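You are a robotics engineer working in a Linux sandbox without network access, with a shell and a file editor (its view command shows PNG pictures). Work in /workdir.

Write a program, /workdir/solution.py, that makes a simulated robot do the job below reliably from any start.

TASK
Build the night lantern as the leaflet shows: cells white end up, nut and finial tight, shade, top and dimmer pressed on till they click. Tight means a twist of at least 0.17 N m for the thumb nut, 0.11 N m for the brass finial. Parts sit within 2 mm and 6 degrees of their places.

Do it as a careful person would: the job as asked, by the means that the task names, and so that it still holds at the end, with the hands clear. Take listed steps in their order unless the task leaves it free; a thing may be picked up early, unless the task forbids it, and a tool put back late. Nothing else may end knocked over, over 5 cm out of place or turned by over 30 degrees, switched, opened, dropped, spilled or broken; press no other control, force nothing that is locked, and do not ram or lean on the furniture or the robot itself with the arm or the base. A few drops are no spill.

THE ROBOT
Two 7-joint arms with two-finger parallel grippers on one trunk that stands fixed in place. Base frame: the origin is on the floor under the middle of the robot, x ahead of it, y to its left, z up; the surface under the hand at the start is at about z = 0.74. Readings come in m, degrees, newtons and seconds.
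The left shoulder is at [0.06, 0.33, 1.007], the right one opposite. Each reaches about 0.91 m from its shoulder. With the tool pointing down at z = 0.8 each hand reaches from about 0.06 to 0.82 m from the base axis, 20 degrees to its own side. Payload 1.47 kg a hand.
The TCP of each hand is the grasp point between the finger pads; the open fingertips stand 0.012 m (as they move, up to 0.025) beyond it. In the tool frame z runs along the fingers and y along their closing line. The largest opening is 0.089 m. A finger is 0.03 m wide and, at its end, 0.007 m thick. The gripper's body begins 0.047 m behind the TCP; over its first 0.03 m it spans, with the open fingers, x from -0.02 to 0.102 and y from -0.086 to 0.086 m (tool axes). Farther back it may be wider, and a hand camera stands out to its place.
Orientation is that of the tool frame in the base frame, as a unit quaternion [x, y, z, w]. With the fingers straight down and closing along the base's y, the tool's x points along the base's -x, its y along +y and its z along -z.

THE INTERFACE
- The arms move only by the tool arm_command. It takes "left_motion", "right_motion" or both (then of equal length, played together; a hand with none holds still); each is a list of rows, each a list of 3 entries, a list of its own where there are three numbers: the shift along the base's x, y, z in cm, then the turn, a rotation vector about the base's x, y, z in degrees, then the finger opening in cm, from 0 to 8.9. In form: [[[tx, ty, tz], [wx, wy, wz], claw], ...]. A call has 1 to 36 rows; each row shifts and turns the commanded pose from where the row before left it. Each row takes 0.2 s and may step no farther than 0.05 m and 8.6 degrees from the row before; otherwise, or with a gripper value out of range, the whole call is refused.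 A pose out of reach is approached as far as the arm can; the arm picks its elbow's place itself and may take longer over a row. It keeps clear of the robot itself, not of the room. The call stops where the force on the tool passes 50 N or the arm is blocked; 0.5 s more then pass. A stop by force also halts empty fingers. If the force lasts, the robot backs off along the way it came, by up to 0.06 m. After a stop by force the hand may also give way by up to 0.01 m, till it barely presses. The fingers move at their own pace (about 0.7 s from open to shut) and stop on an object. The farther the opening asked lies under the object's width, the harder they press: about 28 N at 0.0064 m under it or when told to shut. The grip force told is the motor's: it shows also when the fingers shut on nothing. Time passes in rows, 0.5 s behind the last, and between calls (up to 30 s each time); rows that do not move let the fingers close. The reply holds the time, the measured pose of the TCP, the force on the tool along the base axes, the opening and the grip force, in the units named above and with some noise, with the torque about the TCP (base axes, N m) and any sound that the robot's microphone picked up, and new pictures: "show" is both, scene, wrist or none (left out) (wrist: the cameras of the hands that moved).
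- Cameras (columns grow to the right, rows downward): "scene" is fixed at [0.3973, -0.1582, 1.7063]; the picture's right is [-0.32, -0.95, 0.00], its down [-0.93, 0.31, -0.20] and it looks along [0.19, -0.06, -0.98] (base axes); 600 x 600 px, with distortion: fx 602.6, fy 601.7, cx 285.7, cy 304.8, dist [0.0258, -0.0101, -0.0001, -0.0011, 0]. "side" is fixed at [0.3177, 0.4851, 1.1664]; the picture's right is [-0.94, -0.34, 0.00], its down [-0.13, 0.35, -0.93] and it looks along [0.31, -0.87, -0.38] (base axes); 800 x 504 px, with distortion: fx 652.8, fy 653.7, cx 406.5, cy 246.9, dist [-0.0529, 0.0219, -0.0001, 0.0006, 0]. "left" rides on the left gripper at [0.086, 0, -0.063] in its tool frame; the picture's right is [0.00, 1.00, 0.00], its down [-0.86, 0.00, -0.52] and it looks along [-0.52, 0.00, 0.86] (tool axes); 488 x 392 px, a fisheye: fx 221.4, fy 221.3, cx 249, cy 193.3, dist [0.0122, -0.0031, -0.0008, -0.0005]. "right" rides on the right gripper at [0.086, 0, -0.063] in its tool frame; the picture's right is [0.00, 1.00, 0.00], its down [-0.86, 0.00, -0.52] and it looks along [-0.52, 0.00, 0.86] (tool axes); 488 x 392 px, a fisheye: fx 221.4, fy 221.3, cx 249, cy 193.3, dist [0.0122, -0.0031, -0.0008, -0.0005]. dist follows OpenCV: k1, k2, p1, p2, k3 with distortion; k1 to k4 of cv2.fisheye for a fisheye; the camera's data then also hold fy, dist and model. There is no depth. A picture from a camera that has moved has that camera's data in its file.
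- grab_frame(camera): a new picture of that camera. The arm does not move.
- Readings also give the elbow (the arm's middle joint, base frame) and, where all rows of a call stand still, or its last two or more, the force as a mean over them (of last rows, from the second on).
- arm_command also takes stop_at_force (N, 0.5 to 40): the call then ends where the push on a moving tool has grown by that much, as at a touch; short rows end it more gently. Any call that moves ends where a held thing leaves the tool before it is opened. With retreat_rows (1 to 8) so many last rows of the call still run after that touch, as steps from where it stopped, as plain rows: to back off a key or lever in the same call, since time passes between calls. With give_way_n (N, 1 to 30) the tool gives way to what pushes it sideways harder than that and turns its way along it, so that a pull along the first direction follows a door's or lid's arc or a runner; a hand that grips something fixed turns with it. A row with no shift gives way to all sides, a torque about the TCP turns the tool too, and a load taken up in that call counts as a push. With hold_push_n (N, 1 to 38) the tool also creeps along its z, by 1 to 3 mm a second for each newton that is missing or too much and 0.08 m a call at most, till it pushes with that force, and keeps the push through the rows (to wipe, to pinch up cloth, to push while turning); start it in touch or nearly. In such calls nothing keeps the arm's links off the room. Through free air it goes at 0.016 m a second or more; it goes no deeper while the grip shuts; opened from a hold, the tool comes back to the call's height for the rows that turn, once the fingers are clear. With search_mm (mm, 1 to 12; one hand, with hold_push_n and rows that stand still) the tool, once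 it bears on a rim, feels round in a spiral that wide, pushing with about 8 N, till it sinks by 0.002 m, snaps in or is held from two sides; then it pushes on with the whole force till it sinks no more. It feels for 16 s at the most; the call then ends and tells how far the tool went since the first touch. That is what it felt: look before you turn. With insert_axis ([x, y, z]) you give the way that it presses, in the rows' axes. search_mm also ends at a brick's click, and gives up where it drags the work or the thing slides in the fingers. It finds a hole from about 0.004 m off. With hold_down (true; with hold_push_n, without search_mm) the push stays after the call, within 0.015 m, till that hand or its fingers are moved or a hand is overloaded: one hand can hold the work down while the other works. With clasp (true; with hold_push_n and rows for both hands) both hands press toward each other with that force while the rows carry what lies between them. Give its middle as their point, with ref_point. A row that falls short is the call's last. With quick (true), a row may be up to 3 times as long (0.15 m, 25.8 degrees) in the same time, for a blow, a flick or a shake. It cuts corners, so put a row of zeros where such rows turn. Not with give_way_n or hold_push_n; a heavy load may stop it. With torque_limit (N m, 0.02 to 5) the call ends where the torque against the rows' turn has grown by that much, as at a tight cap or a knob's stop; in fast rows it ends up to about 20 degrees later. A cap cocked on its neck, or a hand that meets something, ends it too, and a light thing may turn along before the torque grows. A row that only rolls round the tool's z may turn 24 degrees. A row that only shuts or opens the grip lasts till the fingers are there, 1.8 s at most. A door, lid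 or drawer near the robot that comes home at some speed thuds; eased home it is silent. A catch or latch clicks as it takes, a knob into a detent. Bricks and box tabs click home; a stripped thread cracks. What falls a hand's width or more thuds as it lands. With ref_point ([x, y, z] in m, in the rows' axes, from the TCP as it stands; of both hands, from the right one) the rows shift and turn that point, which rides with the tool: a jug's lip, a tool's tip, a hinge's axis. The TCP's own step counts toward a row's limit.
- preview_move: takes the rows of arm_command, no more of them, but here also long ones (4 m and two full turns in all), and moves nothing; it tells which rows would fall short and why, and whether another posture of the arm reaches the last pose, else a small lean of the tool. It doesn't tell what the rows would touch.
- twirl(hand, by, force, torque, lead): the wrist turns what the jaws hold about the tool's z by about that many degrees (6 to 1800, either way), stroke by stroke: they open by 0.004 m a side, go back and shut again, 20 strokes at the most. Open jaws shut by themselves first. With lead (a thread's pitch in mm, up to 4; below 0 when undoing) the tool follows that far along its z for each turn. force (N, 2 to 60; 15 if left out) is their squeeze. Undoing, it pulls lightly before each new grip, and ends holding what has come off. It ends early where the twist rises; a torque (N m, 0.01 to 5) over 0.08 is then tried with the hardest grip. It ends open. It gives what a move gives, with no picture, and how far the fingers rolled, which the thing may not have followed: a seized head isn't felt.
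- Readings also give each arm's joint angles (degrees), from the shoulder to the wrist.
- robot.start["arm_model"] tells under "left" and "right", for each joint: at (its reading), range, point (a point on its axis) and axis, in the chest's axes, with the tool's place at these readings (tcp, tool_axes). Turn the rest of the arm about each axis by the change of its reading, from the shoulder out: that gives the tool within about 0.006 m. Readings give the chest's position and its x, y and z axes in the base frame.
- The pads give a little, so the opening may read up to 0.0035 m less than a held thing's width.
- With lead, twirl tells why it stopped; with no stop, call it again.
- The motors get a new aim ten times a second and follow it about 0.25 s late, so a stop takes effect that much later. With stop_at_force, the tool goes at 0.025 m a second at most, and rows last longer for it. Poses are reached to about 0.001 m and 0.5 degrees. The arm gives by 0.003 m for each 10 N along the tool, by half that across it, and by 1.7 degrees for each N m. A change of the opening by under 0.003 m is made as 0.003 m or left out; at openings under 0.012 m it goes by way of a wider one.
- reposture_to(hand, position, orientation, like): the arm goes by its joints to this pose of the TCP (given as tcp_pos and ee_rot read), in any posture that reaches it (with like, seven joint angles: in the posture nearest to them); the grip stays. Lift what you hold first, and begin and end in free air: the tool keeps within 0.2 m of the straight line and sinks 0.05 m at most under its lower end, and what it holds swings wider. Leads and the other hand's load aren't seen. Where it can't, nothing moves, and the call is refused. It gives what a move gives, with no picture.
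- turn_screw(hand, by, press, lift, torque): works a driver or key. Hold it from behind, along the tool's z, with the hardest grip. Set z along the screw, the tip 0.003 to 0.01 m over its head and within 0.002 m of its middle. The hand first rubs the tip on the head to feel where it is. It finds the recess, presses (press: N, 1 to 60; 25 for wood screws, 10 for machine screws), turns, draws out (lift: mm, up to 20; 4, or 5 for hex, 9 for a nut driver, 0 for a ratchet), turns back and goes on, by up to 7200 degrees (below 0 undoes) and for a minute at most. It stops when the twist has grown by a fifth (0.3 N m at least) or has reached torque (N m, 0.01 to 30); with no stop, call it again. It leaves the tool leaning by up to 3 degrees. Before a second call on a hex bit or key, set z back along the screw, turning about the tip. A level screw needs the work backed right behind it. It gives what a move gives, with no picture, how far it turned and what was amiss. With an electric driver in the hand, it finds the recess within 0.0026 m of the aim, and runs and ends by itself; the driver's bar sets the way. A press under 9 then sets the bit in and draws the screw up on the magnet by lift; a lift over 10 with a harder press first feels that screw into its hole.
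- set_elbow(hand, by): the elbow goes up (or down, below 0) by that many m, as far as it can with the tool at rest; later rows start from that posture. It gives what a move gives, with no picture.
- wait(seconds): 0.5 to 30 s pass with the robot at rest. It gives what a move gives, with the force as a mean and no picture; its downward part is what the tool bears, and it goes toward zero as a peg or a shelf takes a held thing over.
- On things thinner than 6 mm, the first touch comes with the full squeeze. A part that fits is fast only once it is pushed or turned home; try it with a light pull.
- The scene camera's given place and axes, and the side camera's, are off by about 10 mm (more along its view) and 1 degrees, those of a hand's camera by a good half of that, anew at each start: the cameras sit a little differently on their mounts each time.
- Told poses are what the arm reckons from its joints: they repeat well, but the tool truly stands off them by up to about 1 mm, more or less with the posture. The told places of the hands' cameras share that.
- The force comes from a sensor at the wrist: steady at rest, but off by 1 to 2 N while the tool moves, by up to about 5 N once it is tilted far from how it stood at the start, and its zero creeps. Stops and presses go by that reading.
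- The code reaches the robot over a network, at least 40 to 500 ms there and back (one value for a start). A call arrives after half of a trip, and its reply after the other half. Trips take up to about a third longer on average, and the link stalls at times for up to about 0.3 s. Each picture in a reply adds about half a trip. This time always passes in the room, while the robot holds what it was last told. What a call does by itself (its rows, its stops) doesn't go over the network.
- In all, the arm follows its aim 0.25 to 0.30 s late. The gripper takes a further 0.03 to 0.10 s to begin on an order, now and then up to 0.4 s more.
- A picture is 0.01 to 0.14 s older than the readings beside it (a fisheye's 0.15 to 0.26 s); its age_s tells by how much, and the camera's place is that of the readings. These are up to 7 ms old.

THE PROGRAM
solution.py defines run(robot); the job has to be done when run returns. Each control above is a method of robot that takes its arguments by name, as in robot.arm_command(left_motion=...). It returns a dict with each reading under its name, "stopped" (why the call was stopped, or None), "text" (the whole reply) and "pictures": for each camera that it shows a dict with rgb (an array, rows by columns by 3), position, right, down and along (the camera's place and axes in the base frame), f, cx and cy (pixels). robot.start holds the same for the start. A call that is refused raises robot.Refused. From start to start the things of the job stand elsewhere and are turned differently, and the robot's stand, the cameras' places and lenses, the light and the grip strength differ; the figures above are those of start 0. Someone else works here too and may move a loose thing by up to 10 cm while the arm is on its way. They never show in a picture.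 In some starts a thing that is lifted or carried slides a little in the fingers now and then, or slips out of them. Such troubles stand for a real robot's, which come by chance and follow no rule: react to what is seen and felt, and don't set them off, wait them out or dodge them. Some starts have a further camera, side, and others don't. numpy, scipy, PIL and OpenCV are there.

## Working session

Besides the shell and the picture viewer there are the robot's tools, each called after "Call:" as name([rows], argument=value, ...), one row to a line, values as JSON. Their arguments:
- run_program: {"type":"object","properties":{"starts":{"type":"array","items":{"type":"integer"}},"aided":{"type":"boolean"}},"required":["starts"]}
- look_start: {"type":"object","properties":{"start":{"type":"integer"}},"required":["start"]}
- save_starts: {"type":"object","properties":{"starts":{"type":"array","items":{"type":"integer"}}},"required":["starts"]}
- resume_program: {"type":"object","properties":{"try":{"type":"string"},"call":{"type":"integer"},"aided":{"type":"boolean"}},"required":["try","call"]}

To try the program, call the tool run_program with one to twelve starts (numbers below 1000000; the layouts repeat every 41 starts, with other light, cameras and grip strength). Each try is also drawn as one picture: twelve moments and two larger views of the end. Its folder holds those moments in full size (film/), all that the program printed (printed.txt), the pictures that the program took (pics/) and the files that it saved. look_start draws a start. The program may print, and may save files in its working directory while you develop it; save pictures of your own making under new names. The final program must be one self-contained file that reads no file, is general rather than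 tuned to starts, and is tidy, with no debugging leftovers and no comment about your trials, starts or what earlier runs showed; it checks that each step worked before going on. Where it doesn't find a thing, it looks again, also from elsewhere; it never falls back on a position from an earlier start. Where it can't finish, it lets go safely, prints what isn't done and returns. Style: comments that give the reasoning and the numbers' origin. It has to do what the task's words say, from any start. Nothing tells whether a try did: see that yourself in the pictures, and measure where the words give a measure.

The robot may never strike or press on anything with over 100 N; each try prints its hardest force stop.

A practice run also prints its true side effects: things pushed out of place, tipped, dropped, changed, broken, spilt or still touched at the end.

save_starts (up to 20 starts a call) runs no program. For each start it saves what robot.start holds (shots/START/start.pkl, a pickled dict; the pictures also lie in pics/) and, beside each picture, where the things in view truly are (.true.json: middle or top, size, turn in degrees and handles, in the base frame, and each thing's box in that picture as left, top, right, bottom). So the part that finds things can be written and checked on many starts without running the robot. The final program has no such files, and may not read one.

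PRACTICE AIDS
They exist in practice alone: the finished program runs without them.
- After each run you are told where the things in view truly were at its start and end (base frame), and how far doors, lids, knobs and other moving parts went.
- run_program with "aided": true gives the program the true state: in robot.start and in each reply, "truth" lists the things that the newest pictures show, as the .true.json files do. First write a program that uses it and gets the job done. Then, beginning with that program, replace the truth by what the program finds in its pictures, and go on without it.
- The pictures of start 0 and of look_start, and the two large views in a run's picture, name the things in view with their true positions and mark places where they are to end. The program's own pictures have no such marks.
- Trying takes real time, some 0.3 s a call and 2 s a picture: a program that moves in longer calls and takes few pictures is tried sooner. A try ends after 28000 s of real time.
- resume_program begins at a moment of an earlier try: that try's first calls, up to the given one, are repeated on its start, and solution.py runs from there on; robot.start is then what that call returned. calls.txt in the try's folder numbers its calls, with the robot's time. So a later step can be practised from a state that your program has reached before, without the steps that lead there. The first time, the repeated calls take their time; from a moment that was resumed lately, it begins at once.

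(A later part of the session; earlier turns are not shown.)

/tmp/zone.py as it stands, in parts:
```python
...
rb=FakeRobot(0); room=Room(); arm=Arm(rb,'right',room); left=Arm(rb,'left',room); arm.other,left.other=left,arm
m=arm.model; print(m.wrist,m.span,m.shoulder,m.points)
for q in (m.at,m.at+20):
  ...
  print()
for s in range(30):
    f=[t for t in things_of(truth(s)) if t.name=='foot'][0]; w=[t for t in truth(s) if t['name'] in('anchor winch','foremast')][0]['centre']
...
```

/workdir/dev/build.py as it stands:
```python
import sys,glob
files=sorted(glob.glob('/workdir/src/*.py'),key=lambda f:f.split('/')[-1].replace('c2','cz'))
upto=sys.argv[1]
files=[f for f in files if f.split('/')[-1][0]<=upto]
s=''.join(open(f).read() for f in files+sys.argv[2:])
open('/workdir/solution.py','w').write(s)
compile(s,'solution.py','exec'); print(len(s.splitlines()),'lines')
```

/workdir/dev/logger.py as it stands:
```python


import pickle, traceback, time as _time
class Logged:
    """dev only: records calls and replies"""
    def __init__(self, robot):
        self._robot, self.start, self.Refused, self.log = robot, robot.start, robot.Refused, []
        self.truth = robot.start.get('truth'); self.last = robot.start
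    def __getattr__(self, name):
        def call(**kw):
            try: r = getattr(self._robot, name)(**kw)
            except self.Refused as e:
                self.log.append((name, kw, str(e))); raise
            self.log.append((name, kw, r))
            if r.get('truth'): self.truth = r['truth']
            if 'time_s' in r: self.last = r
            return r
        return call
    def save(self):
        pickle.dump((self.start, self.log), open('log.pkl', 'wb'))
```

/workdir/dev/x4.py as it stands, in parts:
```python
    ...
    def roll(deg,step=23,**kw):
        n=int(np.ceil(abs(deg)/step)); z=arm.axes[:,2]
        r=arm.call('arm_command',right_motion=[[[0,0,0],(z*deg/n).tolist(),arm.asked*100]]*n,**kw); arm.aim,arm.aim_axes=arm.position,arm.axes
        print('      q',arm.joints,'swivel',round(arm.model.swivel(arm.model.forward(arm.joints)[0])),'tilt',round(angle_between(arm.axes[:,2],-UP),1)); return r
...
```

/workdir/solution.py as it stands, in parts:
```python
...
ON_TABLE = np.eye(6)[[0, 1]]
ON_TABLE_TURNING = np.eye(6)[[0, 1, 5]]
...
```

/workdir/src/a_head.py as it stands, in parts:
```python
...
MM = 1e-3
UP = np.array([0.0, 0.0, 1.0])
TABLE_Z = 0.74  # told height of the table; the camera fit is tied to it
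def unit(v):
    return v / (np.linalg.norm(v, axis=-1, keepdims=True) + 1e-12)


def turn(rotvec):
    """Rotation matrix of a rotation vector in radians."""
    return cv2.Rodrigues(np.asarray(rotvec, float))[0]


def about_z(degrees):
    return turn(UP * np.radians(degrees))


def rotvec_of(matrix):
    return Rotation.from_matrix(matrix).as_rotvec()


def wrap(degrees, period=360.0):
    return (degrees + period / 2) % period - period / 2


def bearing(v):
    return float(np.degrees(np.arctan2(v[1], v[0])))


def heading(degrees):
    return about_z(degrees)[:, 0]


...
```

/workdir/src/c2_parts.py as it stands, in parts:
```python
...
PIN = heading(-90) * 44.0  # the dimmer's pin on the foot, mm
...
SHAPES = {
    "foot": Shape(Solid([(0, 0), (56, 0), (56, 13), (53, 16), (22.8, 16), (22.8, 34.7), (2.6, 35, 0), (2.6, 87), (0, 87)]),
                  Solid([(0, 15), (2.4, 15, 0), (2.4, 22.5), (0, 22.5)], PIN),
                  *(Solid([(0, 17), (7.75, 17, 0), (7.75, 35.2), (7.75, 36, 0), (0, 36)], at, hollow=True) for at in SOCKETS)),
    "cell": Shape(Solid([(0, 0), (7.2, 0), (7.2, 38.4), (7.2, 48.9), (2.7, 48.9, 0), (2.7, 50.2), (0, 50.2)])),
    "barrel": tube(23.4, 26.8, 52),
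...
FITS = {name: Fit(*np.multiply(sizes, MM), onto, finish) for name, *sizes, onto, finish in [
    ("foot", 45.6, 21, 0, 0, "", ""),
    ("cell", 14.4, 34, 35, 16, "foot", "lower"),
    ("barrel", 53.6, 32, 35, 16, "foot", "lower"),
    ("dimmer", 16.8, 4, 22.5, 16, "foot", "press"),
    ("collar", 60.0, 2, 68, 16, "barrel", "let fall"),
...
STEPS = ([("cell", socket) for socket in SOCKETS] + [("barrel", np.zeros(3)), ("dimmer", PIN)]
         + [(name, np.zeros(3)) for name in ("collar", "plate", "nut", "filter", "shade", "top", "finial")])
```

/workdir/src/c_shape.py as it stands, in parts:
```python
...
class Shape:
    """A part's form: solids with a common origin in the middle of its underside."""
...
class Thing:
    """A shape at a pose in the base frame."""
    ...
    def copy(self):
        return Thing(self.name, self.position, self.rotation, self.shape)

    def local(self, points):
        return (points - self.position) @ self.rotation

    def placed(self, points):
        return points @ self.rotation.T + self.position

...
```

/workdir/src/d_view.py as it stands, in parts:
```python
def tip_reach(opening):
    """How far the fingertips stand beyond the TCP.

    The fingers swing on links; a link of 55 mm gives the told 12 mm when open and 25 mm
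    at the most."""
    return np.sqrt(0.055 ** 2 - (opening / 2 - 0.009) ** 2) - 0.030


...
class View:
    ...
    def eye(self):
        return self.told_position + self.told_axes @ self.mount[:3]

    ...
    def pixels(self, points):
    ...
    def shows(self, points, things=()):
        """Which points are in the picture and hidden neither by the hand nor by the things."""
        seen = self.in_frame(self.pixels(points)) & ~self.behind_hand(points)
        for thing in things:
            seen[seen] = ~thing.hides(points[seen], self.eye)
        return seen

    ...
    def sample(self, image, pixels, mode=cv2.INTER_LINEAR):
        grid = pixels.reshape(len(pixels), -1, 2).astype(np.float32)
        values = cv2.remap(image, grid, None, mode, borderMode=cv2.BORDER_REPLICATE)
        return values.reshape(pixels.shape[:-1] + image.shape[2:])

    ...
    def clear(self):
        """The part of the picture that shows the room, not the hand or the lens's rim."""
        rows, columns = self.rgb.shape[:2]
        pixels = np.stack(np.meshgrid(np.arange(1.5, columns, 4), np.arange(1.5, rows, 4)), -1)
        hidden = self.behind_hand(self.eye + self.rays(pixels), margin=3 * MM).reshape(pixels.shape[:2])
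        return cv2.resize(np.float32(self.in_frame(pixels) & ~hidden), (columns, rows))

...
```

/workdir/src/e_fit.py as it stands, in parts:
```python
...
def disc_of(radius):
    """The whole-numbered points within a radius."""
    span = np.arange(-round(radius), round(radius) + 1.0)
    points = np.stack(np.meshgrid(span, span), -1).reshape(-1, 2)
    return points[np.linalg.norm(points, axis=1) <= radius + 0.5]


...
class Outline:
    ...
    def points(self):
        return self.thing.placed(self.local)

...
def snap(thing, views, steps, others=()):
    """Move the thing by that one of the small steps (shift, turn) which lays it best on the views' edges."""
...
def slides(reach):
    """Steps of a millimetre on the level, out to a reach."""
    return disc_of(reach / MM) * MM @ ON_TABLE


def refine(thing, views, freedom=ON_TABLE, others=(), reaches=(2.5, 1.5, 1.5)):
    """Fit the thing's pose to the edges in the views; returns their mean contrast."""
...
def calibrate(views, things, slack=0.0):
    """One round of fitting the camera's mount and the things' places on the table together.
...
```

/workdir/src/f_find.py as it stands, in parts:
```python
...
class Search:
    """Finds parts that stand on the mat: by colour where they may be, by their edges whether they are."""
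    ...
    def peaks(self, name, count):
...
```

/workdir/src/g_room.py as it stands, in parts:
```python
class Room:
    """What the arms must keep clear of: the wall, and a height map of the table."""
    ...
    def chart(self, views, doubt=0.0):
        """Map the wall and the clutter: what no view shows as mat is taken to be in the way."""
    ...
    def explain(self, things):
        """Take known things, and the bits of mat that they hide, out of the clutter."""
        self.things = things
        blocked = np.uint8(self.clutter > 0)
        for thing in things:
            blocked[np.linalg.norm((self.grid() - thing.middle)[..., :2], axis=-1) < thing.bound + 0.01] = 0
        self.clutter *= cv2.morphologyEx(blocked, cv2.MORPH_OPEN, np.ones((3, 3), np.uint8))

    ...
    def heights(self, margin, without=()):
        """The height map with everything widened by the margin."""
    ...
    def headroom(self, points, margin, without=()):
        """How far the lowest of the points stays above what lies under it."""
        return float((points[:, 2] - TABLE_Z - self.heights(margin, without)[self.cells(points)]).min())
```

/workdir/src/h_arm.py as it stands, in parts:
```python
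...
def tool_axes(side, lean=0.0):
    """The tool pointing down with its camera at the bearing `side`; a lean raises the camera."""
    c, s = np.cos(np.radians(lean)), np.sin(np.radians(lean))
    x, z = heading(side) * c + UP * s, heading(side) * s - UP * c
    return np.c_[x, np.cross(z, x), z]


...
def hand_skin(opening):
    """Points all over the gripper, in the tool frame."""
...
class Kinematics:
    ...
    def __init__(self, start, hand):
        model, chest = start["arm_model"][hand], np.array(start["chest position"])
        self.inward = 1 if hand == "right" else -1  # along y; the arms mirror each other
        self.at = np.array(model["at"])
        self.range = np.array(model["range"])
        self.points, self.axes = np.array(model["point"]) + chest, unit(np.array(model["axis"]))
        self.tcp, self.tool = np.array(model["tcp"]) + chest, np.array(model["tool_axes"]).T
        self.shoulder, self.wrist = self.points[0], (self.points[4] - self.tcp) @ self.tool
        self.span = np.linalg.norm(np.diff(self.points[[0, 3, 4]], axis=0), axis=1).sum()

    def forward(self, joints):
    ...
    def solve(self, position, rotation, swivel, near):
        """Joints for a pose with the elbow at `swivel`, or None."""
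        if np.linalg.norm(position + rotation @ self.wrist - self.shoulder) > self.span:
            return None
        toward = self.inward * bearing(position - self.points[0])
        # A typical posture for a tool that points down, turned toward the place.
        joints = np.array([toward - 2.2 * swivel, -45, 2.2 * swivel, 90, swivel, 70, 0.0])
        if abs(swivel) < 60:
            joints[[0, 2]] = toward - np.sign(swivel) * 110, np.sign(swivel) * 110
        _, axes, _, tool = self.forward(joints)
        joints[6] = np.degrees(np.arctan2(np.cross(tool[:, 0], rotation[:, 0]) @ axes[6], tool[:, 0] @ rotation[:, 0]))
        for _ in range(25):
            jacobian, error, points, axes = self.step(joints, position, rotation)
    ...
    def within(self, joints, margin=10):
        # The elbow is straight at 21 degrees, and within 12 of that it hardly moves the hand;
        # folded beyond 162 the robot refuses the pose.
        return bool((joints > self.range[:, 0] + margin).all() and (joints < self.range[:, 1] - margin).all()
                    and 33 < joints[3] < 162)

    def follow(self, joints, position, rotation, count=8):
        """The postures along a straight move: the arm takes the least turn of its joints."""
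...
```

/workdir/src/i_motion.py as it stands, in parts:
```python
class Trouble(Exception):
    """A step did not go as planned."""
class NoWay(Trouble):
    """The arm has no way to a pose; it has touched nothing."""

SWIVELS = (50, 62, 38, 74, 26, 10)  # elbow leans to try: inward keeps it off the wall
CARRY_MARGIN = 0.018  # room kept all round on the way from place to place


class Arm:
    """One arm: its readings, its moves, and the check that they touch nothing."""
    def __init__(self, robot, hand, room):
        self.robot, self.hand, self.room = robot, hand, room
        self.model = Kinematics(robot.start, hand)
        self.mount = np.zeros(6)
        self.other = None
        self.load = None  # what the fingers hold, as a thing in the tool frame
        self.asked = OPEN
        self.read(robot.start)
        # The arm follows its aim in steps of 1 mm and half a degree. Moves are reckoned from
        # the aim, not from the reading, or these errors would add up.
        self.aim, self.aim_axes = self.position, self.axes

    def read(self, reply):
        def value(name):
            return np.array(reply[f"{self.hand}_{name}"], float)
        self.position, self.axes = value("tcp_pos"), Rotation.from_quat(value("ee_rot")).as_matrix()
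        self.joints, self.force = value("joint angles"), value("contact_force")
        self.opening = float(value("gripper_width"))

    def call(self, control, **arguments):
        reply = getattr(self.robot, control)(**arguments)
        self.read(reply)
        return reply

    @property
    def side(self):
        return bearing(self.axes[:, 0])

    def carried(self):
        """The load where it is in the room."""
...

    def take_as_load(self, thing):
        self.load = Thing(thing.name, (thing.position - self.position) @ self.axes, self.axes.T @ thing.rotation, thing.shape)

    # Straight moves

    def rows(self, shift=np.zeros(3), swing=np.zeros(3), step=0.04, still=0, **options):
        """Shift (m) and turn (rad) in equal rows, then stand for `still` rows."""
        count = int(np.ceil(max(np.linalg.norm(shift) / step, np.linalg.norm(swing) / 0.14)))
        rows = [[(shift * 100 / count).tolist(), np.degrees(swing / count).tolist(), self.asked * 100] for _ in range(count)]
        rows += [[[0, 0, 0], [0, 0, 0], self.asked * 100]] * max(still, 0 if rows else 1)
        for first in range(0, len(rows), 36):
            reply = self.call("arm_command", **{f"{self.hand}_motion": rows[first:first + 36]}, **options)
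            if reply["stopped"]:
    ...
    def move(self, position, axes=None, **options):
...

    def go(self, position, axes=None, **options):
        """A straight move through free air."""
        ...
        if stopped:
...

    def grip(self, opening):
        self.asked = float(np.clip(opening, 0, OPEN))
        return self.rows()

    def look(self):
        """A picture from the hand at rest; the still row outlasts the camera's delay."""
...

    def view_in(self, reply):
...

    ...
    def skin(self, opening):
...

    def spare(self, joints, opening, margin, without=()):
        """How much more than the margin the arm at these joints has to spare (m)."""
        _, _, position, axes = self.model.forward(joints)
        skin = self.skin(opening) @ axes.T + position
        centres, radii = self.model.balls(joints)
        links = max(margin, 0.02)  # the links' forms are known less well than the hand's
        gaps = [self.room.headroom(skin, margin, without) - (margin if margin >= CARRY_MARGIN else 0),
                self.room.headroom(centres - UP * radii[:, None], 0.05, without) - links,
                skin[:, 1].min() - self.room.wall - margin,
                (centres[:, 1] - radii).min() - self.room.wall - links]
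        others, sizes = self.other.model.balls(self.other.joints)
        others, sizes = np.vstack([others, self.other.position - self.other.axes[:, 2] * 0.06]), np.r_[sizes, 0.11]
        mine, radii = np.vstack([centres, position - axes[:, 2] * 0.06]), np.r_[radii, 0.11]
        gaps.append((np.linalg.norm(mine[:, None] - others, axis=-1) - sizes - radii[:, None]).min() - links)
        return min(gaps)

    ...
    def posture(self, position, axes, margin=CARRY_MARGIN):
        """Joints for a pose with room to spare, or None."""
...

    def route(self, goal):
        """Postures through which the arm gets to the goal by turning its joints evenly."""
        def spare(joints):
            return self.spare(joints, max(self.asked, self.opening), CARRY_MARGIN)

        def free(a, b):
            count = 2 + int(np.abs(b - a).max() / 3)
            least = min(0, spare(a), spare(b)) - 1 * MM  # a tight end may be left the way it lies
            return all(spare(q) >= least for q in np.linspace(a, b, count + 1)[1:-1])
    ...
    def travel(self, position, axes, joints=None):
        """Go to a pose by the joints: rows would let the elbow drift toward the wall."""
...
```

```bash
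cd /workdir; python3 - <<'E'
def sub(f,a,b,n=1):
    s=open(f).read(); assert a in s,(f,a); open(f,'w').write(s.replace(a,b,n))
sub('src/h_arm.py','''        self.shoulder, self.wrist = self.points[0], (self.points[4] - self.tcp) @ self.tool
        self.span = np.linalg.norm(np.diff(self.points[[0, 3, 4]], axis=0), axis=1).sum()
''','''        self.shoulder = self.points[0]
''')
sub('src/h_arm.py','''        if np.linalg.norm(position + rotation @ self.wrist - self.shoulder) > self.span:
            return None
''','''        if np.linalg.norm(position - 0.25 * rotation[:, 2] - self.shoulder) > 0.73:
            return None  # the wrist, 0.25 m behind the TCP, is beyond the stretched arm's 0.73 m
''')
E
sed -i 's/print(m.wrist,m.span,m.shoulder,m.points)//; s/^for s in range(30)/for s in range(0)/' /tmp/zone.py; python3 /tmp/zone.py
```

```text
[ 0.07  0.04 -0.25] 0.4402574246960521
[ 0.07  0.01 -0.25] 0.35168713533179685
-20 0.26 [0, 11, 12, 12] | -20 0.3 [11, 12, 12, 12] | -20 0.33 [12, 12, 12, 12] | -20 0.36 [12, 12, 12, 12] | -20 0.4 [12, 12, 12, 12] | -20 0.62 [12, 12, 12, 12] | -20 0.66 [12, 12, 12, 11] | -20 0.68 [12, 12, 11, 11] | -20 0.7 [11, 11, 11, 0] | -20 0.72 [11, 0, 0, 0] | -20 0.74 [0, 0, 0, 0] | 
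10 0.26 [0, 11, 12, 12] | 10 0.3 [11, 12, 12, 12] | 10 0.33 [12, 12, 12, 12] | 10 0.36 [12, 12, 12, 12] | 10 0.4 [12, 12, 12, 12] | 10 0.62 [12, 12, 12, 12] | 10 0.66 [12, 12, 12, 11] | 10 0.68 [12, 12, 11, 11] | 10 0.7 [11, 11, 11, 0] | 10 0.72 [11, 0, 0, 0] | 10 0.74 [0, 0, 0, 0] | 
40 0.26 [0, 11, 12, 12] | 40 0.3 [11, 12, 12, 12] | 40 0.33 [12, 12, 12, 12] | 40 0.36 [12, 12, 12, 12] | 40 0.4 [12, 12, 12, 12] | 40 0.62 [12, 12, 12, 12] | 40 0.66 [12, 12, 12, 11] | 40 0.68 [12, 12, 11, 11] | 40 0.7 [11, 11, 11, 0] | 40 0.72 [11, 0, 0, 0] | 40 0.74 [0, 0, 0, 0] | 
0.4 0.08 [2, 3] | 0.4 0.1 [9, 9] | 0.4 0.12 [12, 12] | 0.4 0.14 [12, 12] | 0.4 0.16 [12, 12] | 0.4 0.2 [12, 12] | 
0.55 0.08 [3, 3] | 0.55 0.1 [9, 9] | 0.55 0.12 [12, 12] | 0.55 0.14 [12, 12] | 0.55 0.16 [12, 12] | 0.55 0.2 [12, 12] | 
0.7 0.08 [3, 0] | 0.7 0.1 [8, 8] | 0.7 0.12 [11, 11] | 0.7 0.14 [12, 12] | 0.7 0.16 [12, 12] | 0.7 0.2 [12, 12] | 
```

```bash
cd /workdir; python3 - <<'E'
def sub(f,a,b,n=1):
    s=open(f).read(); assert a in s,(f,a); open(f,'w').write(s.replace(a,b,n))
f='src/i_motion.py'
sub(f,'''

SWIVELS =''','''

class Astray(Trouble):
    """A part is not where it was last seen or held."""


SWIVELS =''')
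sub(f,'''from place to place

''','''from place to place
TALLEST = 0.055  # a loose part may have been moved unseen, so the hand travels as if one stood everywhere

''')
sub(f,'''        self.load = None  # what the fingers hold, as a thing in the tool frame
''','''        self.load = None  # what the fingers hold, as a thing in the tool frame
        self.load_width = 0.0
''')
sub(f,'''        self.read(reply)
        return reply

    @property''','''        self.read(reply)
        if self.load is not None and self.opening < self.load_width - 6 * MM:
            name, self.load = self.load.name, None
            self.aim, self.aim_axes = self.position, self.axes
            raise Astray(f"the {name} slipped out of the fingers")
        return reply

    @property''')
sub(f,'''self.axes.T @ thing.rotation, thing.shape)

''','''self.axes.T @ thing.rotation, thing.shape)
        self.load_width = self.opening

    def sides(self):
        """Bearings for the camera, those that need the least turn of the wrist first."""
        return sorted(range(0, 360, 15), key=self.wrist_turn)

    def wrist_turn(self, side):
        return abs((side - 147) % 360 - (self.side - 147) % 360)  # the wrist's stop lies near 147 degrees

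''')
sub(f,'''    def grip(self, opening):''','''    def roll(self, degrees, step=22.5, **options):
        """Turn about the tool's own z, clockwise as seen from behind; returns the reply and the turn made."""
        count, before = int(np.ceil(abs(degrees) / step)), self.axes
        row = [[0, 0, 0], (self.aim_axes[:, 2] * degrees / count).tolist(), self.asked * 100]
        reply = self.call("arm_command", **{f"{self.hand}_motion": [row] * count}, **options)
        self.aim, self.aim_axes = self.position, self.axes
        return reply, degrees / 2 + wrap(bearing(before.T @ self.axes[:, 0]) - degrees / 2)

    def grip(self, opening):''')
sub(f,'''        gaps = [self.room.headroom(skin, margin, without) - (margin if margin >= CARRY_MARGIN else 0),
''','''        gaps = [-self.lack(skin) if margin >= CARRY_MARGIN else self.room.headroom(skin, margin, without),
''')
sub(f,'''    def spare(self, joints''','''    def lack(self, skin):
        """How much higher these points have to be for travel."""
        return CARRY_MARGIN - min(self.room.headroom(skin, CARRY_MARGIN), skin[:, 2].min() - TABLE_Z - TALLEST)

    def above(self, position, axes, opening):
        """The lowest place straight above a pose from which the hand can travel."""
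        return position + UP * max(0, self.lack(self.skin(opening) @ axes.T + position) + 2 * MM)

    def spare(self, joints''')
sub(f,'''    def route(self, goal):''','''    def way_down(self, poses, opening, without=(), margins=(0.012, 0.008, 0.004)):
        """The first of the (position, axes) poses that the hand can sink to from above with the most room.

        Returns its number in the list, the place above it and the joints there."""
        hand = [hand_skin(opening) @ axes.T + position for position, axes in poses]
        postures = {}
        for margin in margins:
            for i, (position, axes) in enumerate(poses):
                if self.room.headroom(hand[i], margin, without) < 0 or hand[i][:, 1].min() < self.room.wall + margin:
                    continue
                top = self.above(position, axes, opening)
                if i not in postures:
                    postures[i] = [(q, self.model.follow(q, position, axes, count=4)[-1]) for q in self.postures(top, axes)]
                for high, low in postures[i]:
                    if self.model.within(low) and min(self.spare(q, opening, margin, without) for q in (high, low)) >= 0:
                        return i, top, high
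        raise NoWay("the hand has no room to get down there")

    def roll_room(self, way, opening, without):
        """How far the hand can roll from here in one way (1 or -1), in degrees."""
        joints, degrees = self.joints, 0.0
        while degrees < 315:
            joints = self.model.follow(joints, self.position, self.axes @ about_z(way * (degrees + 22.5)), count=2)[-1]
            if not self.model.within(joints) or self.spare(joints, opening, 0.008, without) < 0:
                break
            degrees += 22.5
        return degrees

    def rise(self):
        """Straight up to the height for travel."""
        top = self.above(self.aim, self.aim_axes, max(self.asked, self.opening))
        if top[2] > self.aim[2]:
            self.go(top)

    def route(self, goal):''')
E
cat > src/j_survey.py <<'E'


CAMERA = np.array([0.086, 0.0, -0.063])  # the hand camera in the tool frame, as told
PLAIN_FOOT = Shape(SHAPES["foot"].solids[0])  # without pin and sockets, while its turn is unknown
SEEN = 0.15  # edge contrast of a part that is there: a good fit gives 0.25 to 0.55, bare mat about 0


class Scout:
    """Takes the right hand's camera round the table and keeps the room's map up to date."""

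    def __init__(self, arm, first_views):
        self.arm, self.room = arm, arm.room
        self.first_views = first_views
        self.lantern = []  # the foot and what has been put on it
        self.room.chart(first_views, doubt=0.015)

    @property
    def foot(self):
        return self.lantern[0]

    @property
    def loose(self):
        return [t for t in self.room.things if t not in self.lantern]

    @property
    def middle(self):
        """The middle of the clear part of the mat, between the wall, the leaflet and the other kit."""
        return np.array([self.room.front + 0.355, self.room.wall + 0.34, TABLE_Z])

    @property
    def occluders(self):
        return self.room.things + ([self.arm.carried()] if self.arm.load else [])

    def view_from(self, eye, sides, lean=0.0):
        """A picture from `eye` or, where the arm has no room there, from higher up and nearer to the middle."""
        arm = self.arm
        for retreat in np.arange(0, 0.2, 0.015):
            for side in sides:
                axes = tool_axes(side, lean)
                position = eye + retreat * (unit((self.middle - eye) * [1, 1, 0]) + UP * 0.6) - axes @ CAMERA
                top = arm.above(position, axes, max(arm.asked, arm.opening))
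                joints = arm.posture(top, axes) if top[2] - position[2] < 0.05 else None
                if joints is not None:
                    try:
                        arm.travel(top, axes, joints)
                        return arm.look()
                    except NoWay:
                        continue
        raise NoWay(f"the camera cannot get near {eye.round(2)}")

    def overhead(self, point, side):
        """A picture from straight above: there an error in height does not shift what is seen."""
        return self.view_from(point + UP * 0.115, side + np.array([0, 45, -45, 90, -90, 180]))

    def tour(self, spread):
        """Pictures from all round the kit, looking inward: each spot shows in three or more."""
        middle, views = self.middle, []
        for side in sorted((180, 225, 270, 315, 0, 45, 90, 118), key=lambda s: (s - 147) % 360, reverse=0 < self.arm.side < 147):
            way = heading(side) / np.abs(heading(side)).max() ** 0.5
            try:
                views.append(self.view_from(middle + way * [0.15, 0.21, 0] * spread + UP * 0.25, [side], lean=15))
            except NoWay:
                continue
            if not self.lantern:  # the first map grows as the hand goes
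                self.room.chart(self.first_views + views, doubt=0.015)
        return views

    def survey(self, names, spread=1.0):
        """Find the lantern and the named loose parts."""
        room, views, first = self.room, self.tour(spread), not self.lantern
        marks = [thing for name in ("foot", "barrel", "filter") for thing, _ in Search(room, views).peaks(name, 1)]
        if not marks or marks[0].name != "foot":
            raise Astray("the foot is not to be seen")
        foot = marks[0]
        foot.shape = PLAIN_FOOT
        if first:
            for slack in (0.02, 0.008, 0):  # the camera's told place is off by up to 15 mm
                calibrate(views, marks, slack)
        snap(foot, views, slides(8 * MM))
        refine(foot, views)
        moved = first or np.linalg.norm(foot.position - self.foot.position) > 3 * MM
        if first:
            self.lantern = [Thing("foot", foot.position)]
        self.shift_lantern(foot.position, self.foot.rotation)
        room.chart(views)
        parts = Search(room, views).parts(names, self.lantern)
        room.explain(self.lantern + parts)
        if moved:
            self.measure_foot(views, fit_camera=first)

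    def shift_lantern(self, position, rotation):
        """Take the foot to be at this pose, with all that is on it."""
        was = self.foot.copy()
        for part in self.lantern:
            part.position = position + rotation @ was.local(part.position)
            part.rotation = rotation @ was.rotation.T @ part.rotation

    def measure_foot(self, views=(), fit_camera=False):
        """Find how the foot is turned. Looks from three sides also pin down the camera's mount."""
        foot = Thing("foot", self.foot.position, shape=PLAIN_FOOT)
        above = foot.position + UP * max(t.position[2] + t.shape.height - TABLE_Z - 0.04 for t in self.lantern)
        views = list(views) + [self.overhead(above, side) for side in sorted((210, 330, 90), key=self.arm.wrist_turn)]
        snap(foot, views, slides(3 * MM), self.lantern[1:])
        # The pin, or the dimmer on it, is the one grey spot on the blue.
        spots = foot.position + np.array([about_z(a) @ PIN for a in range(360)]) * MM + UP * 0.021
        greyness = 0
        for view in views:
            colour, seen = view.sample(view.colours, view.pixels(spots)), view.shows(spots, [foot])
            red = np.where(seen, colour[:, 0] / (colour.sum(1) + 15), np.nan)
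            greyness = greyness + np.nan_to_num(red - np.maximum(np.roll(red, 16), np.roll(red, -16)))
        foot = Thing("foot", foot.position, about_z(np.argmax(greyness)))
        for _ in range(3 * fit_camera):
            calibrate(views, [foot] + self.loose)
        refine(foot, views, ON_TABLE_TURNING, self.lantern[1:])
        self.shift_lantern(foot.position, foot.rotation)

    def sight(self, thing, side, point=None):
        """Measure a thing's place anew from above it; returns the picture."""
        point = thing.position + UP * thing.shape.height if point is None else point
        for other_side in (side, side + 100):  # from one side the hand's shadow may drown it
            view, trial = self.overhead(point, other_side), thing.copy()
            others = [t for t in self.occluders if t is not thing]
            snap(trial, [view], slides(5 * MM), others)
            contrast = refine(trial, [view], ON_TABLE_TURNING if thing is self.foot else ON_TABLE, others)
            note("sight", thing.name, (trial.position - thing.position)[:2] / MM, contrast)
            if contrast > SEEN:
                if thing is self.foot:
                    self.shift_lantern(trial.position, trial.rotation)
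                thing.position = trial.position
                return view
        raise Astray(f"the {thing.name} is not where it was")

    def easy(self, places):
        """Where the upright hand can work turned any way, at any height of the lantern (from the arm's model)."""
        reach = np.linalg.norm((places - self.arm.model.shoulder)[..., :2], axis=-1)
        return (reach > 0.32) & (reach < 0.645) & (places[..., 1] > self.room.wall + 0.135)

    def free_spots(self, radius, near):
        """Bare places in easy reach for a thing of this radius: the nearest ones with a finger's room round them."""
        room = self.room
        bare = cv2.distanceTransform(np.uint8(room.heights(0) == 0), cv2.DIST_L2, 5) * room.CELL - radius
        grid = room.grid()
        usable = self.easy(grid) & (bare > 0.01) & (grid[..., 0] > room.front + radius + 0.03)
        spots, costs = grid[usable], (np.linalg.norm(grid - near, axis=-1) + 10 * np.maximum(0, 0.03 - bare))[usable]
        while len(spots):
            best = spots[np.argmin(costs)]
            yield best
            apart = np.linalg.norm(spots - best, axis=1) > 0.03
            spots, costs = spots[apart], costs[apart]

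    def is_bare(self, spot, radius, side):
        """Look whether nothing has been put on a spot."""
        view = self.overhead(spot + UP * 0.04, side)
        points = spot + np.c_[disc_of(radius / (2 * MM)) * 2 * MM, np.zeros(len(disc_of(radius / (2 * MM))))]
        points = points[view.shows(points, self.occluders)]
        coloured = (view.sample(view.tints, view.pixels(points)).max(1) > 0.6).sum() if len(points) else 0
        note("bare", len(points), coloured)
        return coloured < 15  # a cell's end covers 40 of these points
E
cat > src/k_handle.py <<'E'


FINGER_ROOM = 0.012  # the fingers open this much wider than the part that they go round
RELEASE = 0.008  # and this much to let go of it


def along_tool(axes):
    """The ways in which a part can slide between the fingers: along x and z, and turning about y."""
    return np.array([[*axes[:, 0], 0, 0, 0], [*axes[:, 2], 0, 0, 0], [0, 0, 0, *axes[:, 1]]])


class Handler:
    """Picks parts up, watches them in the fingers and sets them down."""

    def __init__(self, arm, scout):
        self.arm, self.scout, self.room = arm, scout, arm.room
        self.as_gripped = None  # the load as the camera saw it before it was lifted

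    @staticmethod
    def grasp(thing, side, lean=0.0, offset=0.0):
        """The tool's pose for a standing part whose axis is to lie `offset` along the tool's x."""
        fit, axes = FITS[thing.name], tool_axes(side, lean)
        # A leaning finger takes the part 5 mm from its low corner, which stays 2 mm off the table.
        offset = -0.010 * np.sign(lean) if lean else offset
        tips = max(fit.tips, 0.002 + 0.005 * abs(axes[2, 0]))
        return thing.position + UP * tips - axes @ [offset, 0, tip_reach(fit.width)], axes

    def plan_grasp(self, thing, leans, offset):
        sides = self.arm.sides()
        for lean in leans:
            poses = [self.grasp(thing, side, lean, offset) for side in sides]
            try:
                i, top, joints = self.arm.way_down(poses, FITS[thing.name].width + FINGER_ROOM, [thing])
                return sides[i], lean, top, joints
            except NoWay:
                continue
        raise NoWay(f"the hand cannot get at the {thing.name}")

    def pick(self, thing, leans=(0,), offset=0.0):
        arm, width = self.arm, FITS[thing.name].width
        side, lean, _, _ = self.plan_grasp(thing, leans, offset)
        arm.grip(width + FINGER_ROOM)
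        self.scout.sight(thing, side)
        side, lean, top, joints = self.plan_grasp(thing, leans, offset)
        position, axes = self.grasp(thing, side, lean, offset)
        arm.travel(top, axes, joints)
        if arm.move(position, stop_at_force=4)["stopped"]:
            raise Astray(f"the fingers met something at the {thing.name}")
        arm.grip(0)
        note("grip", thing.name, side, lean, arm.opening / MM)
        if not -4 * MM < arm.opening - width < 2 * MM:
            raise Astray(f"the fingers did not close on the {thing.name}")
        # The closing fingers have pushed it to their middle.
        thing.position = thing.position - arm.axes[:, 1] * ((thing.position - arm.position) @ arm.axes[:, 1])
        self.room.things.remove(thing)
        arm.take_as_load(thing)
        seen = arm.carried()
        contrast = refine(seen, [arm.look()], along_tool(arm.axes), self.room.things)
        self.as_gripped = Thing(seen.name, (seen.position - arm.position) @ arm.axes, arm.axes.T @ seen.rotation, seen.shape)
        note("as gripped", (self.as_gripped.middle - arm.load.middle) / MM, np.degrees(rotvec_of(seen.rotation @ arm.carried().rotation.T)) @ arm.axes[:, 1], contrast)
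        arm.rise()

    def has_slid(self):
        """Compare the load with how it was gripped, so that the fit's own bias drops out, and note what changed."""
        arm, gripped = self.arm, self.as_gripped
        view, ways = arm.look(), along_tool(arm.axes)
        was = Thing(gripped.name, arm.position + arm.axes @ gripped.position, arm.axes @ gripped.rotation, gripped.shape)
        steps = np.stack(np.meshgrid(np.arange(-8, 9) * MM, np.arange(-16, 17) * MM, np.radians([-12, -8, -4, 0, 4, 8, 12])), -1)
        near, far = was.copy(), was.copy()
        snap(far, [view], steps.reshape(-1, 3) @ ways, self.room.things)
        contrasts = [refine(thing, [view], ways, self.room.things) for thing in (near, far)]
        seen = near if contrasts[0] > 0.8 * contrasts[1] else far
        step = np.r_[(seen.middle - was.middle) @ arm.axes, rotvec_of(seen.rotation @ was.rotation.T) @ arm.axes]
        note("in hand", step[[0, 2]] / MM, np.degrees(step[4]), contrasts)
        if np.linalg.norm(step[:3]) < 1.5 * MM and abs(step[4]) < np.radians(3):
            return False
        arm.load.move(step)
        gripped.move(step)
        return True

    def let_go(self):
        """Open the fingers and return the part where it was held."""
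        arm = self.arm
        thing, arm.load = arm.carried(), None
        arm.grip(arm.load_width + RELEASE)
        arm.aim, arm.aim_axes = arm.position, arm.axes
        self.room.things.append(thing)
        return thing

    def set_down(self, near):
        """Stand the load upright on a bare spot in easy reach."""
        arm, scout = self.arm, self.scout
        radius, opening = arm.load.shape.radius, arm.load_width + RELEASE
        for spot, _ in zip(scout.free_spots(radius, near), range(8)):
            try:
                (_, axes), _, _ = self.plan_set_down(spot, opening)
                if scout.is_bare(spot, radius + 0.01, bearing(axes[:, 0])):
                    self.has_slid()
                    (position, axes), top, joints = self.plan_set_down(spot, opening)
                    arm.travel(top, axes, joints)
                    break
            except NoWay:
                continue
        else:
            raise NoWay(f"no place to set the {arm.load.name} down")
        if not arm.move(position + UP * 0.004, stop_at_force=3)["stopped"]:
            arm.move(position - UP * 0.016, step=1.5 * MM, stop_at_force=3)
        thing = self.let_go()
        thing.position[2], thing.rotation = TABLE_Z, about_z(bearing(thing.rotation[:, 0]))
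        arm.rise()
        return thing

    def plan_set_down(self, spot, opening):
        arm, load = self.arm, self.arm.load
        upright = turn(unit(np.cross(arm.carried().axis, UP)) * np.radians(arm.carried().tilt)) @ arm.axes
        poses = []
        for side in arm.sides():
            axes = about_z(side - bearing(upright[:, 0])) @ upright
            position = spot - axes @ load.position
            lowest = (hand_skin(arm.load_width) @ axes.T + position)[:, 2].min()
            poses.append((position + UP * max(0, TABLE_Z + MM - lowest), axes))
        i, top, joints = arm.way_down(poses, opening)
        return poses[i], top, joints

    def bring_closer(self, thing):
        """Move a part that the upright hand cannot take or work on, leaning the hand as little as will do."""
        self.pick(thing, leans=(0, 15, -15, 25, -25, 35, -35, 50))
        return self.set_down(thing.position)
E
cat > src/l_build.py <<'E'


# Where to try when a part lands on a rim, in the tool's x and y (mm). The parts have 0.55 to
# 1 mm of play; the fingers centre them along y, so x comes first.
PECKS = [(0, 0), (0.8, 0), (-0.8, 0), (0, 0.8), (0, -0.8), (1.3, 0.7), (-1.3, -0.7), (1.3, -0.7), (-1.3, 0.7)]
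TIGHT = {"nut": 0.17, "finial": 0.11}  # N m, as the task gives them
PITCH = 1 * MM


class Builder:
    """Puts the lantern together with the right hand."""

    def __init__(self, robot):
        self.room = Room()
        self.arm, self.left = Arm(robot, "right", self.room), Arm(robot, "left", self.room)
        self.arm.other, self.left.other = self.left, self.arm
        self.scout = Scout(self.arm, [arm.view_in(robot.start) for arm in (self.arm, self.left)])
        self.handler = Handler(self.arm, self.scout)
        self.done = 0  # steps of the leaflet

    @property
    def to_do(self):
        return [name for name, _ in STEPS[self.done:]]

    def build(self):
        self.left.travel(np.array([0.33, 0.42, 1.08]), tool_axes(270))  # out of the right arm's way
        troubles, look_round = 0, True
        while self.to_do and troubles < 8:
            try:
                self.clear_hand()
                if look_round:
                    self.scout.survey(self.to_do, spread=(1.0, 1.0, 0.6, 1.25)[troubles % 4])
                    note("survey", [t.name for t in self.scout.loose], self.arm.mount / MM)
                    look_round = False
                self.place_foot()
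                self.mount(*STEPS[self.done])
                self.done, troubles = self.done + 1, 0
            except Trouble as trouble:
                print(f"{self.to_do[0]}: {trouble}")
                note("TROUBLE")
                troubles, look_round = troubles + 1, look_round or isinstance(trouble, Astray)
        self.clear_hand()

    def clear_hand(self):
        """Get the hand empty and up to the height for travel, whatever it was doing."""
        arm = self.arm
        arm.rise()
        if arm.load is not None:
            self.handler.set_down(arm.position)

    def place_foot(self):
        """The foot stays where it stands unless the hand cannot work all round it there."""
        scout = self.scout
        if len(scout.lantern) == 1 and not scout.easy(scout.foot.position):
            scout.lantern = [self.handler.bring_closer(scout.foot)]
            scout.measure_foot()

    def stances(self, name, at):
        """The (side, offset) pairs with which the fingers keep clear of what is on the lantern."""
        foot = self.scout.foot
        if name == "collar":  # the fingers end beside the dimmer, not on it
            pin = bearing(foot.rotation @ PIN)
            return [(side, 0.0) for side in self.arm.sides() if abs(wrap(side - pin, 180)) < 45]
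        if not at.any():
            return [(side, 0.0) for side in self.arm.sides()]
        # Cells and dimmer are held near the fingers' inner edge, away from the other cells and the barrel.
        outward, offset, turns = bearing(foot.rotation @ at), *((7 * MM, (0, 8, -8)) if name == "cell" else (5 * MM, (0, 15, -15, 30, -30)))
        return [(outward + flip + turn_, offset if flip else -offset) for flip in (0, 180) for turn_ in turns]

    def plan_stance(self, name, at, offset=None):
        fit, scout = FITS[name], self.scout
        seated = Thing(name, scout.foot.placed(at * MM + UP * fit.seat))
        stances = [s for s in self.stances(name, at) if offset in (None, s[1])]
        poses = [Handler.grasp(seated, side, offset=shift) for side, shift in stances]
        i, top, joints = self.arm.way_down(poses, fit.width + RELEASE, scout.lantern)
        return stances[i], top, joints

    def mount(self, name, at):
        arm, scout, fit = self.arm, self.scout, FITS[name]
        note("MOUNT", name)
        (_, offset), _, _ = self.plan_stance(name, at)
        self.fetch(name, offset)

        (side, _), _, _ = self.plan_stance(name, at, offset)
        view = scout.sight(scout.foot, side, scout.foot.placed(at * MM + UP * fit.entry))
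        target = scout.foot.placed(at * MM)
        if fit.onto != "foot":  # what guides it has play of its own on the foot
            guide = next(t for t in scout.lantern if t.name == fit.onto)
            seen = guide.copy()
            contrast = refine(seen, [view], ON_TABLE, [t for t in scout.occluders if t is not guide])
            note("guide", (seen.position - guide.position)[:2] / MM, (seen.position - target)[:2] / MM, contrast)
            if contrast > SEEN:
                guide.position = seen.position
            target = np.r_[guide.position[:2], TABLE_Z]
        (side, _), top, joints = self.plan_stance(name, at, offset)
        arm.travel(top, tool_axes(side), joints)

        self.enter(fit, target)
        {"lower": self.lower, "let fall": self.lower, "press": self.press, "screw": self.screw}[fit.finish](name, target)
        part = self.handler.let_go()
        part.position, part.rotation = target + UP * fit.seat, np.eye(3)
        scout.lantern.append(part)
        arm.rise()
        self.inspect(part)

    def fetch(self, name, offset):
        parts = [t for t in self.scout.loose if t.name == name]
        if not parts:
            raise Astray(f"no {name} is to be seen")
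        part = min(parts, key=lambda t: np.linalg.norm(t.position - self.arm.model.shoulder))
        try:
            self.handler.plan_grasp(part, (0,), offset)
        except NoWay:
            part = self.handler.bring_closer(part)
        self.handler.pick(part, offset=offset)

    @property
    def height(self):
        """The load's underside above the table."""
        return self.arm.carried().position[2] - TABLE_Z

    def bring(self, point, **options):
        """Move the load's underside to a point."""
        return self.arm.move(point - self.arm.aim_axes @ self.arm.load.position, **options)

    def enter(self, fit, target):
        """Get the load past the rim that it has to clear. Sliding on the rim would drag the foot, so it pecks."""
        arm = self.arm
        touched = self.bring(target + UP * (fit.entry + 0.004), stop_at_force=3)["stopped"]
        if self.handler.has_slid() or touched:
            raise Trouble("it has slid in the fingers")
        for x, y in PECKS:
            place = target + arm.aim_axes @ [x * MM, y * MM, 0]
            if x or y:
                arm.go(arm.aim + UP * (fit.entry + 0.003 - self.height))
                self.bring(place + UP * (fit.entry + 0.003))
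            if self.bring(place + UP * (fit.entry - 0.005), step=1 * MM, stop_at_force=2.5)["stopped"]:
                arm.rows(still=3, hold_push_n=3)  # a chamfer may still draw it in
            note("peck", x, y, (arm.carried().position - target) / MM, arm.force)
            if self.holds() if fit.finish == "screw" else self.height < fit.entry - 0.002:
                return
        raise Trouble("it does not go in")

    def holds(self):
        """Whether the load resists a light pull."""
        arm = self.arm
        held = arm.rows(UP * 0.003, step=0.7 * MM, stop_at_force=3)["stopped"]
        note("pull", bool(held), self.height / MM, arm.force)
        return bool(held)

    def lower(self, name, target):
        arm, fit = self.arm, FITS[name]
        # Over the collar's seat the palm would meet the post, so the collar falls the last 5 mm.
        end = fit.seat + 0.005 if fit.finish == "let fall" else fit.seat
        arm.rows(UP * (end - self.height - (0.003 if fit.finish == "lower" else 0)), step=3 * MM, stop_at_force=4)
        note("lowered", self.height / MM - end / MM, arm.force)
        if abs(self.height - end) > 0.002:
            raise Trouble("it stopped short of its seat")

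    def press(self, name, target):
        arm = self.arm
        for force in (12, 18, 24, 30):
            reply = arm.rows(still=6, hold_push_n=force)
            note("press", force, self.height / MM - FITS[name].seat / MM, arm.force, "snap" in reply["text"])
            if "snap" in reply["text"]:
                return
        arm.rows(still=3, hold_push_n=1)
        if not self.holds():
            raise Trouble("it did not click")

    def screw(self, name, target):
        """Run it down in long strokes, then tighten it slowly while pressing the foot onto the table."""
        arm, fit, lantern = self.arm, FITS[name], self.scout.lantern
        caught, turned = self.height, 0.0
        while True:
            stroke = arm.roll_room(1, arm.load_width, lantern)
            if stroke:
                reply, degrees = arm.roll(stroke, hold_push_n=4, torque_limit=0.1)
                turned += degrees
                note("stroke", stroke, turned, self.height / MM, reply["right_moment"], reply["stopped"])
                if reply["stopped"]:
                    break
            if turned > 9 * 360:  # the threads are six turns long
                raise Trouble("it turns without getting tight")
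            self.regrip(name, target + UP * max(fit.seat, caught - PITCH * turned / 360))
        for push in (14, 18, 22):
            self.regrip(name, target + UP * fit.seat)
            reply, degrees = arm.roll(min(108, arm.roll_room(1, arm.load_width, lantern)), step=3, hold_push_n=push,
                                      torque_limit=1.5 * TIGHT[name])
            note("tighten", degrees, self.height / MM, reply["right_moment"], reply["stopped"])
            if "torque" in (reply["stopped"] or ""):
                return
        raise Trouble("it does not get tight")

    def regrip(self, name, place):
        """Let go, turn the hand back and take hold again; steps of 45 degrees land on the nut's flats."""
        arm, width = self.arm, FITS[name].width
        part, arm.load = Thing(name, place), None
        arm.grip(width + RELEASE)
        arm.aim, arm.aim_axes = arm.position, arm.axes
        back = arm.roll_room(-1, width + RELEASE, self.scout.lantern) // 45 * 45
        if not back:
            raise NoWay("the wrist has no room to turn")
        arm.go(*Handler.grasp(part, arm.side))
        arm.roll(-back)
        arm.go(*Handler.grasp(part, arm.side))
        arm.grip(0)
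        if not -4 * MM < arm.opening - width < 2 * MM:
            raise Astray(f"the fingers did not close on the {name}")
        arm.take_as_load(part)

    def inspect(self, part):
        seen, view = part.copy(), self.arm.look()
        others = [t for t in self.room.things if t is not part]
        snap(seen, [view], np.arange(-4, 20)[:, None] * MM * np.eye(6)[2], others)
        contrast = refine(seen, [view], np.eye(6)[[2]], others)
        note("inspect", part.name, (seen.position - part.position)[2] / MM, contrast)


def job(robot):
    builder = Builder(robot)
    builder.build()
    print("to do", builder.to_do)
E
cat > dev/devtail.py <<'E'

np.set_printoptions(precision=2,suppress=True,linewidth=200)
_R=[None]; _tags=[]
def note(*a):
    r=_R[0]
    if r is None: return
    f=lambda x: round(float(x),2) if isinstance(x,(float,np.floating)) else [f(y) for y in x] if isinstance(x,(list,tuple)) else x[:40] if isinstance(x,str) else x
    _tags.append((' '.join(str(x) for x in a[:2] if isinstance(x,str)),len(r.log)))
    with open('notes.txt','a') as o: print(len(r.log),round(r.last['time_s']),*[f(x) for x in a],file=o)
_print=print
def print(*a,**k):
    if not k: note('PRINT',*[str(x)[i:i+40] for x in a for i in range(0,len(str(x)),40)])
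    _print(*a,**k)
_run=run if 'run' in globals() else job
def run(robot):
    robot=_R[0]=Logged(robot)
    try: _run(robot)
    except Exception: traceback.print_exc(); open('notes.txt','a').write(traceback.format_exc())
    robot.save(); pickle.dump(_tags,open('tags.pkl','wb'))
E
cat >> dev/lib.py <<'E'
def note(*a): pass
E
python3 dev/build.py l dev/logger.py dev/devtail.py
```

```text
1616 lines
```

```bash
cd /workdir; python3 - <<'E'
def sub(f,a,b,n=1):
    s=open(f).read(); assert a in s,(f,a); open(f,'w').write(s.replace(a,b,n))
sub('src/j_survey.py','''        marks = [thing for name in ("foot", "barrel", "filter") for thing, _ in Search(room, views).peaks(name, 1)]
''','''        search = Search(room, views)
        marks = [thing for name in ("foot", "barrel", "filter") for thing, _ in search.peaks(name, 1)]
''')
sub('src/l_build.py','''        arm = self.arm
        arm.rise()
''','''        arm = self.arm
        if arm.load is None and arm.asked == 0:
            arm.grip(arm.opening + RELEASE)
        arm.rise()
''')
sub('src/l_build.py','''        outward, offset, turns = bearing(foot.rotation @ at), *((7 * MM, (0, 8, -8)) if name == "cell" else (5 * MM, (0, 15, -15, 30, -30)))
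        return [(outward + flip + turn_, offset if flip else -offset) for flip in (0, 180) for turn_ in turns]
''','''        outward = bearing(foot.rotation @ at)
        offset, leeway = (7 * MM, (0, 8, -8)) if name == "cell" else (5 * MM, (0, 15, -15, 30, -30))
        return [(outward + flip + degrees, offset if flip else -offset) for flip in (0, 180) for degrees in leeway]
''')
E
python3 dev/build.py l dev/logger.py dev/devtail.py
```

```text
1620 lines
```

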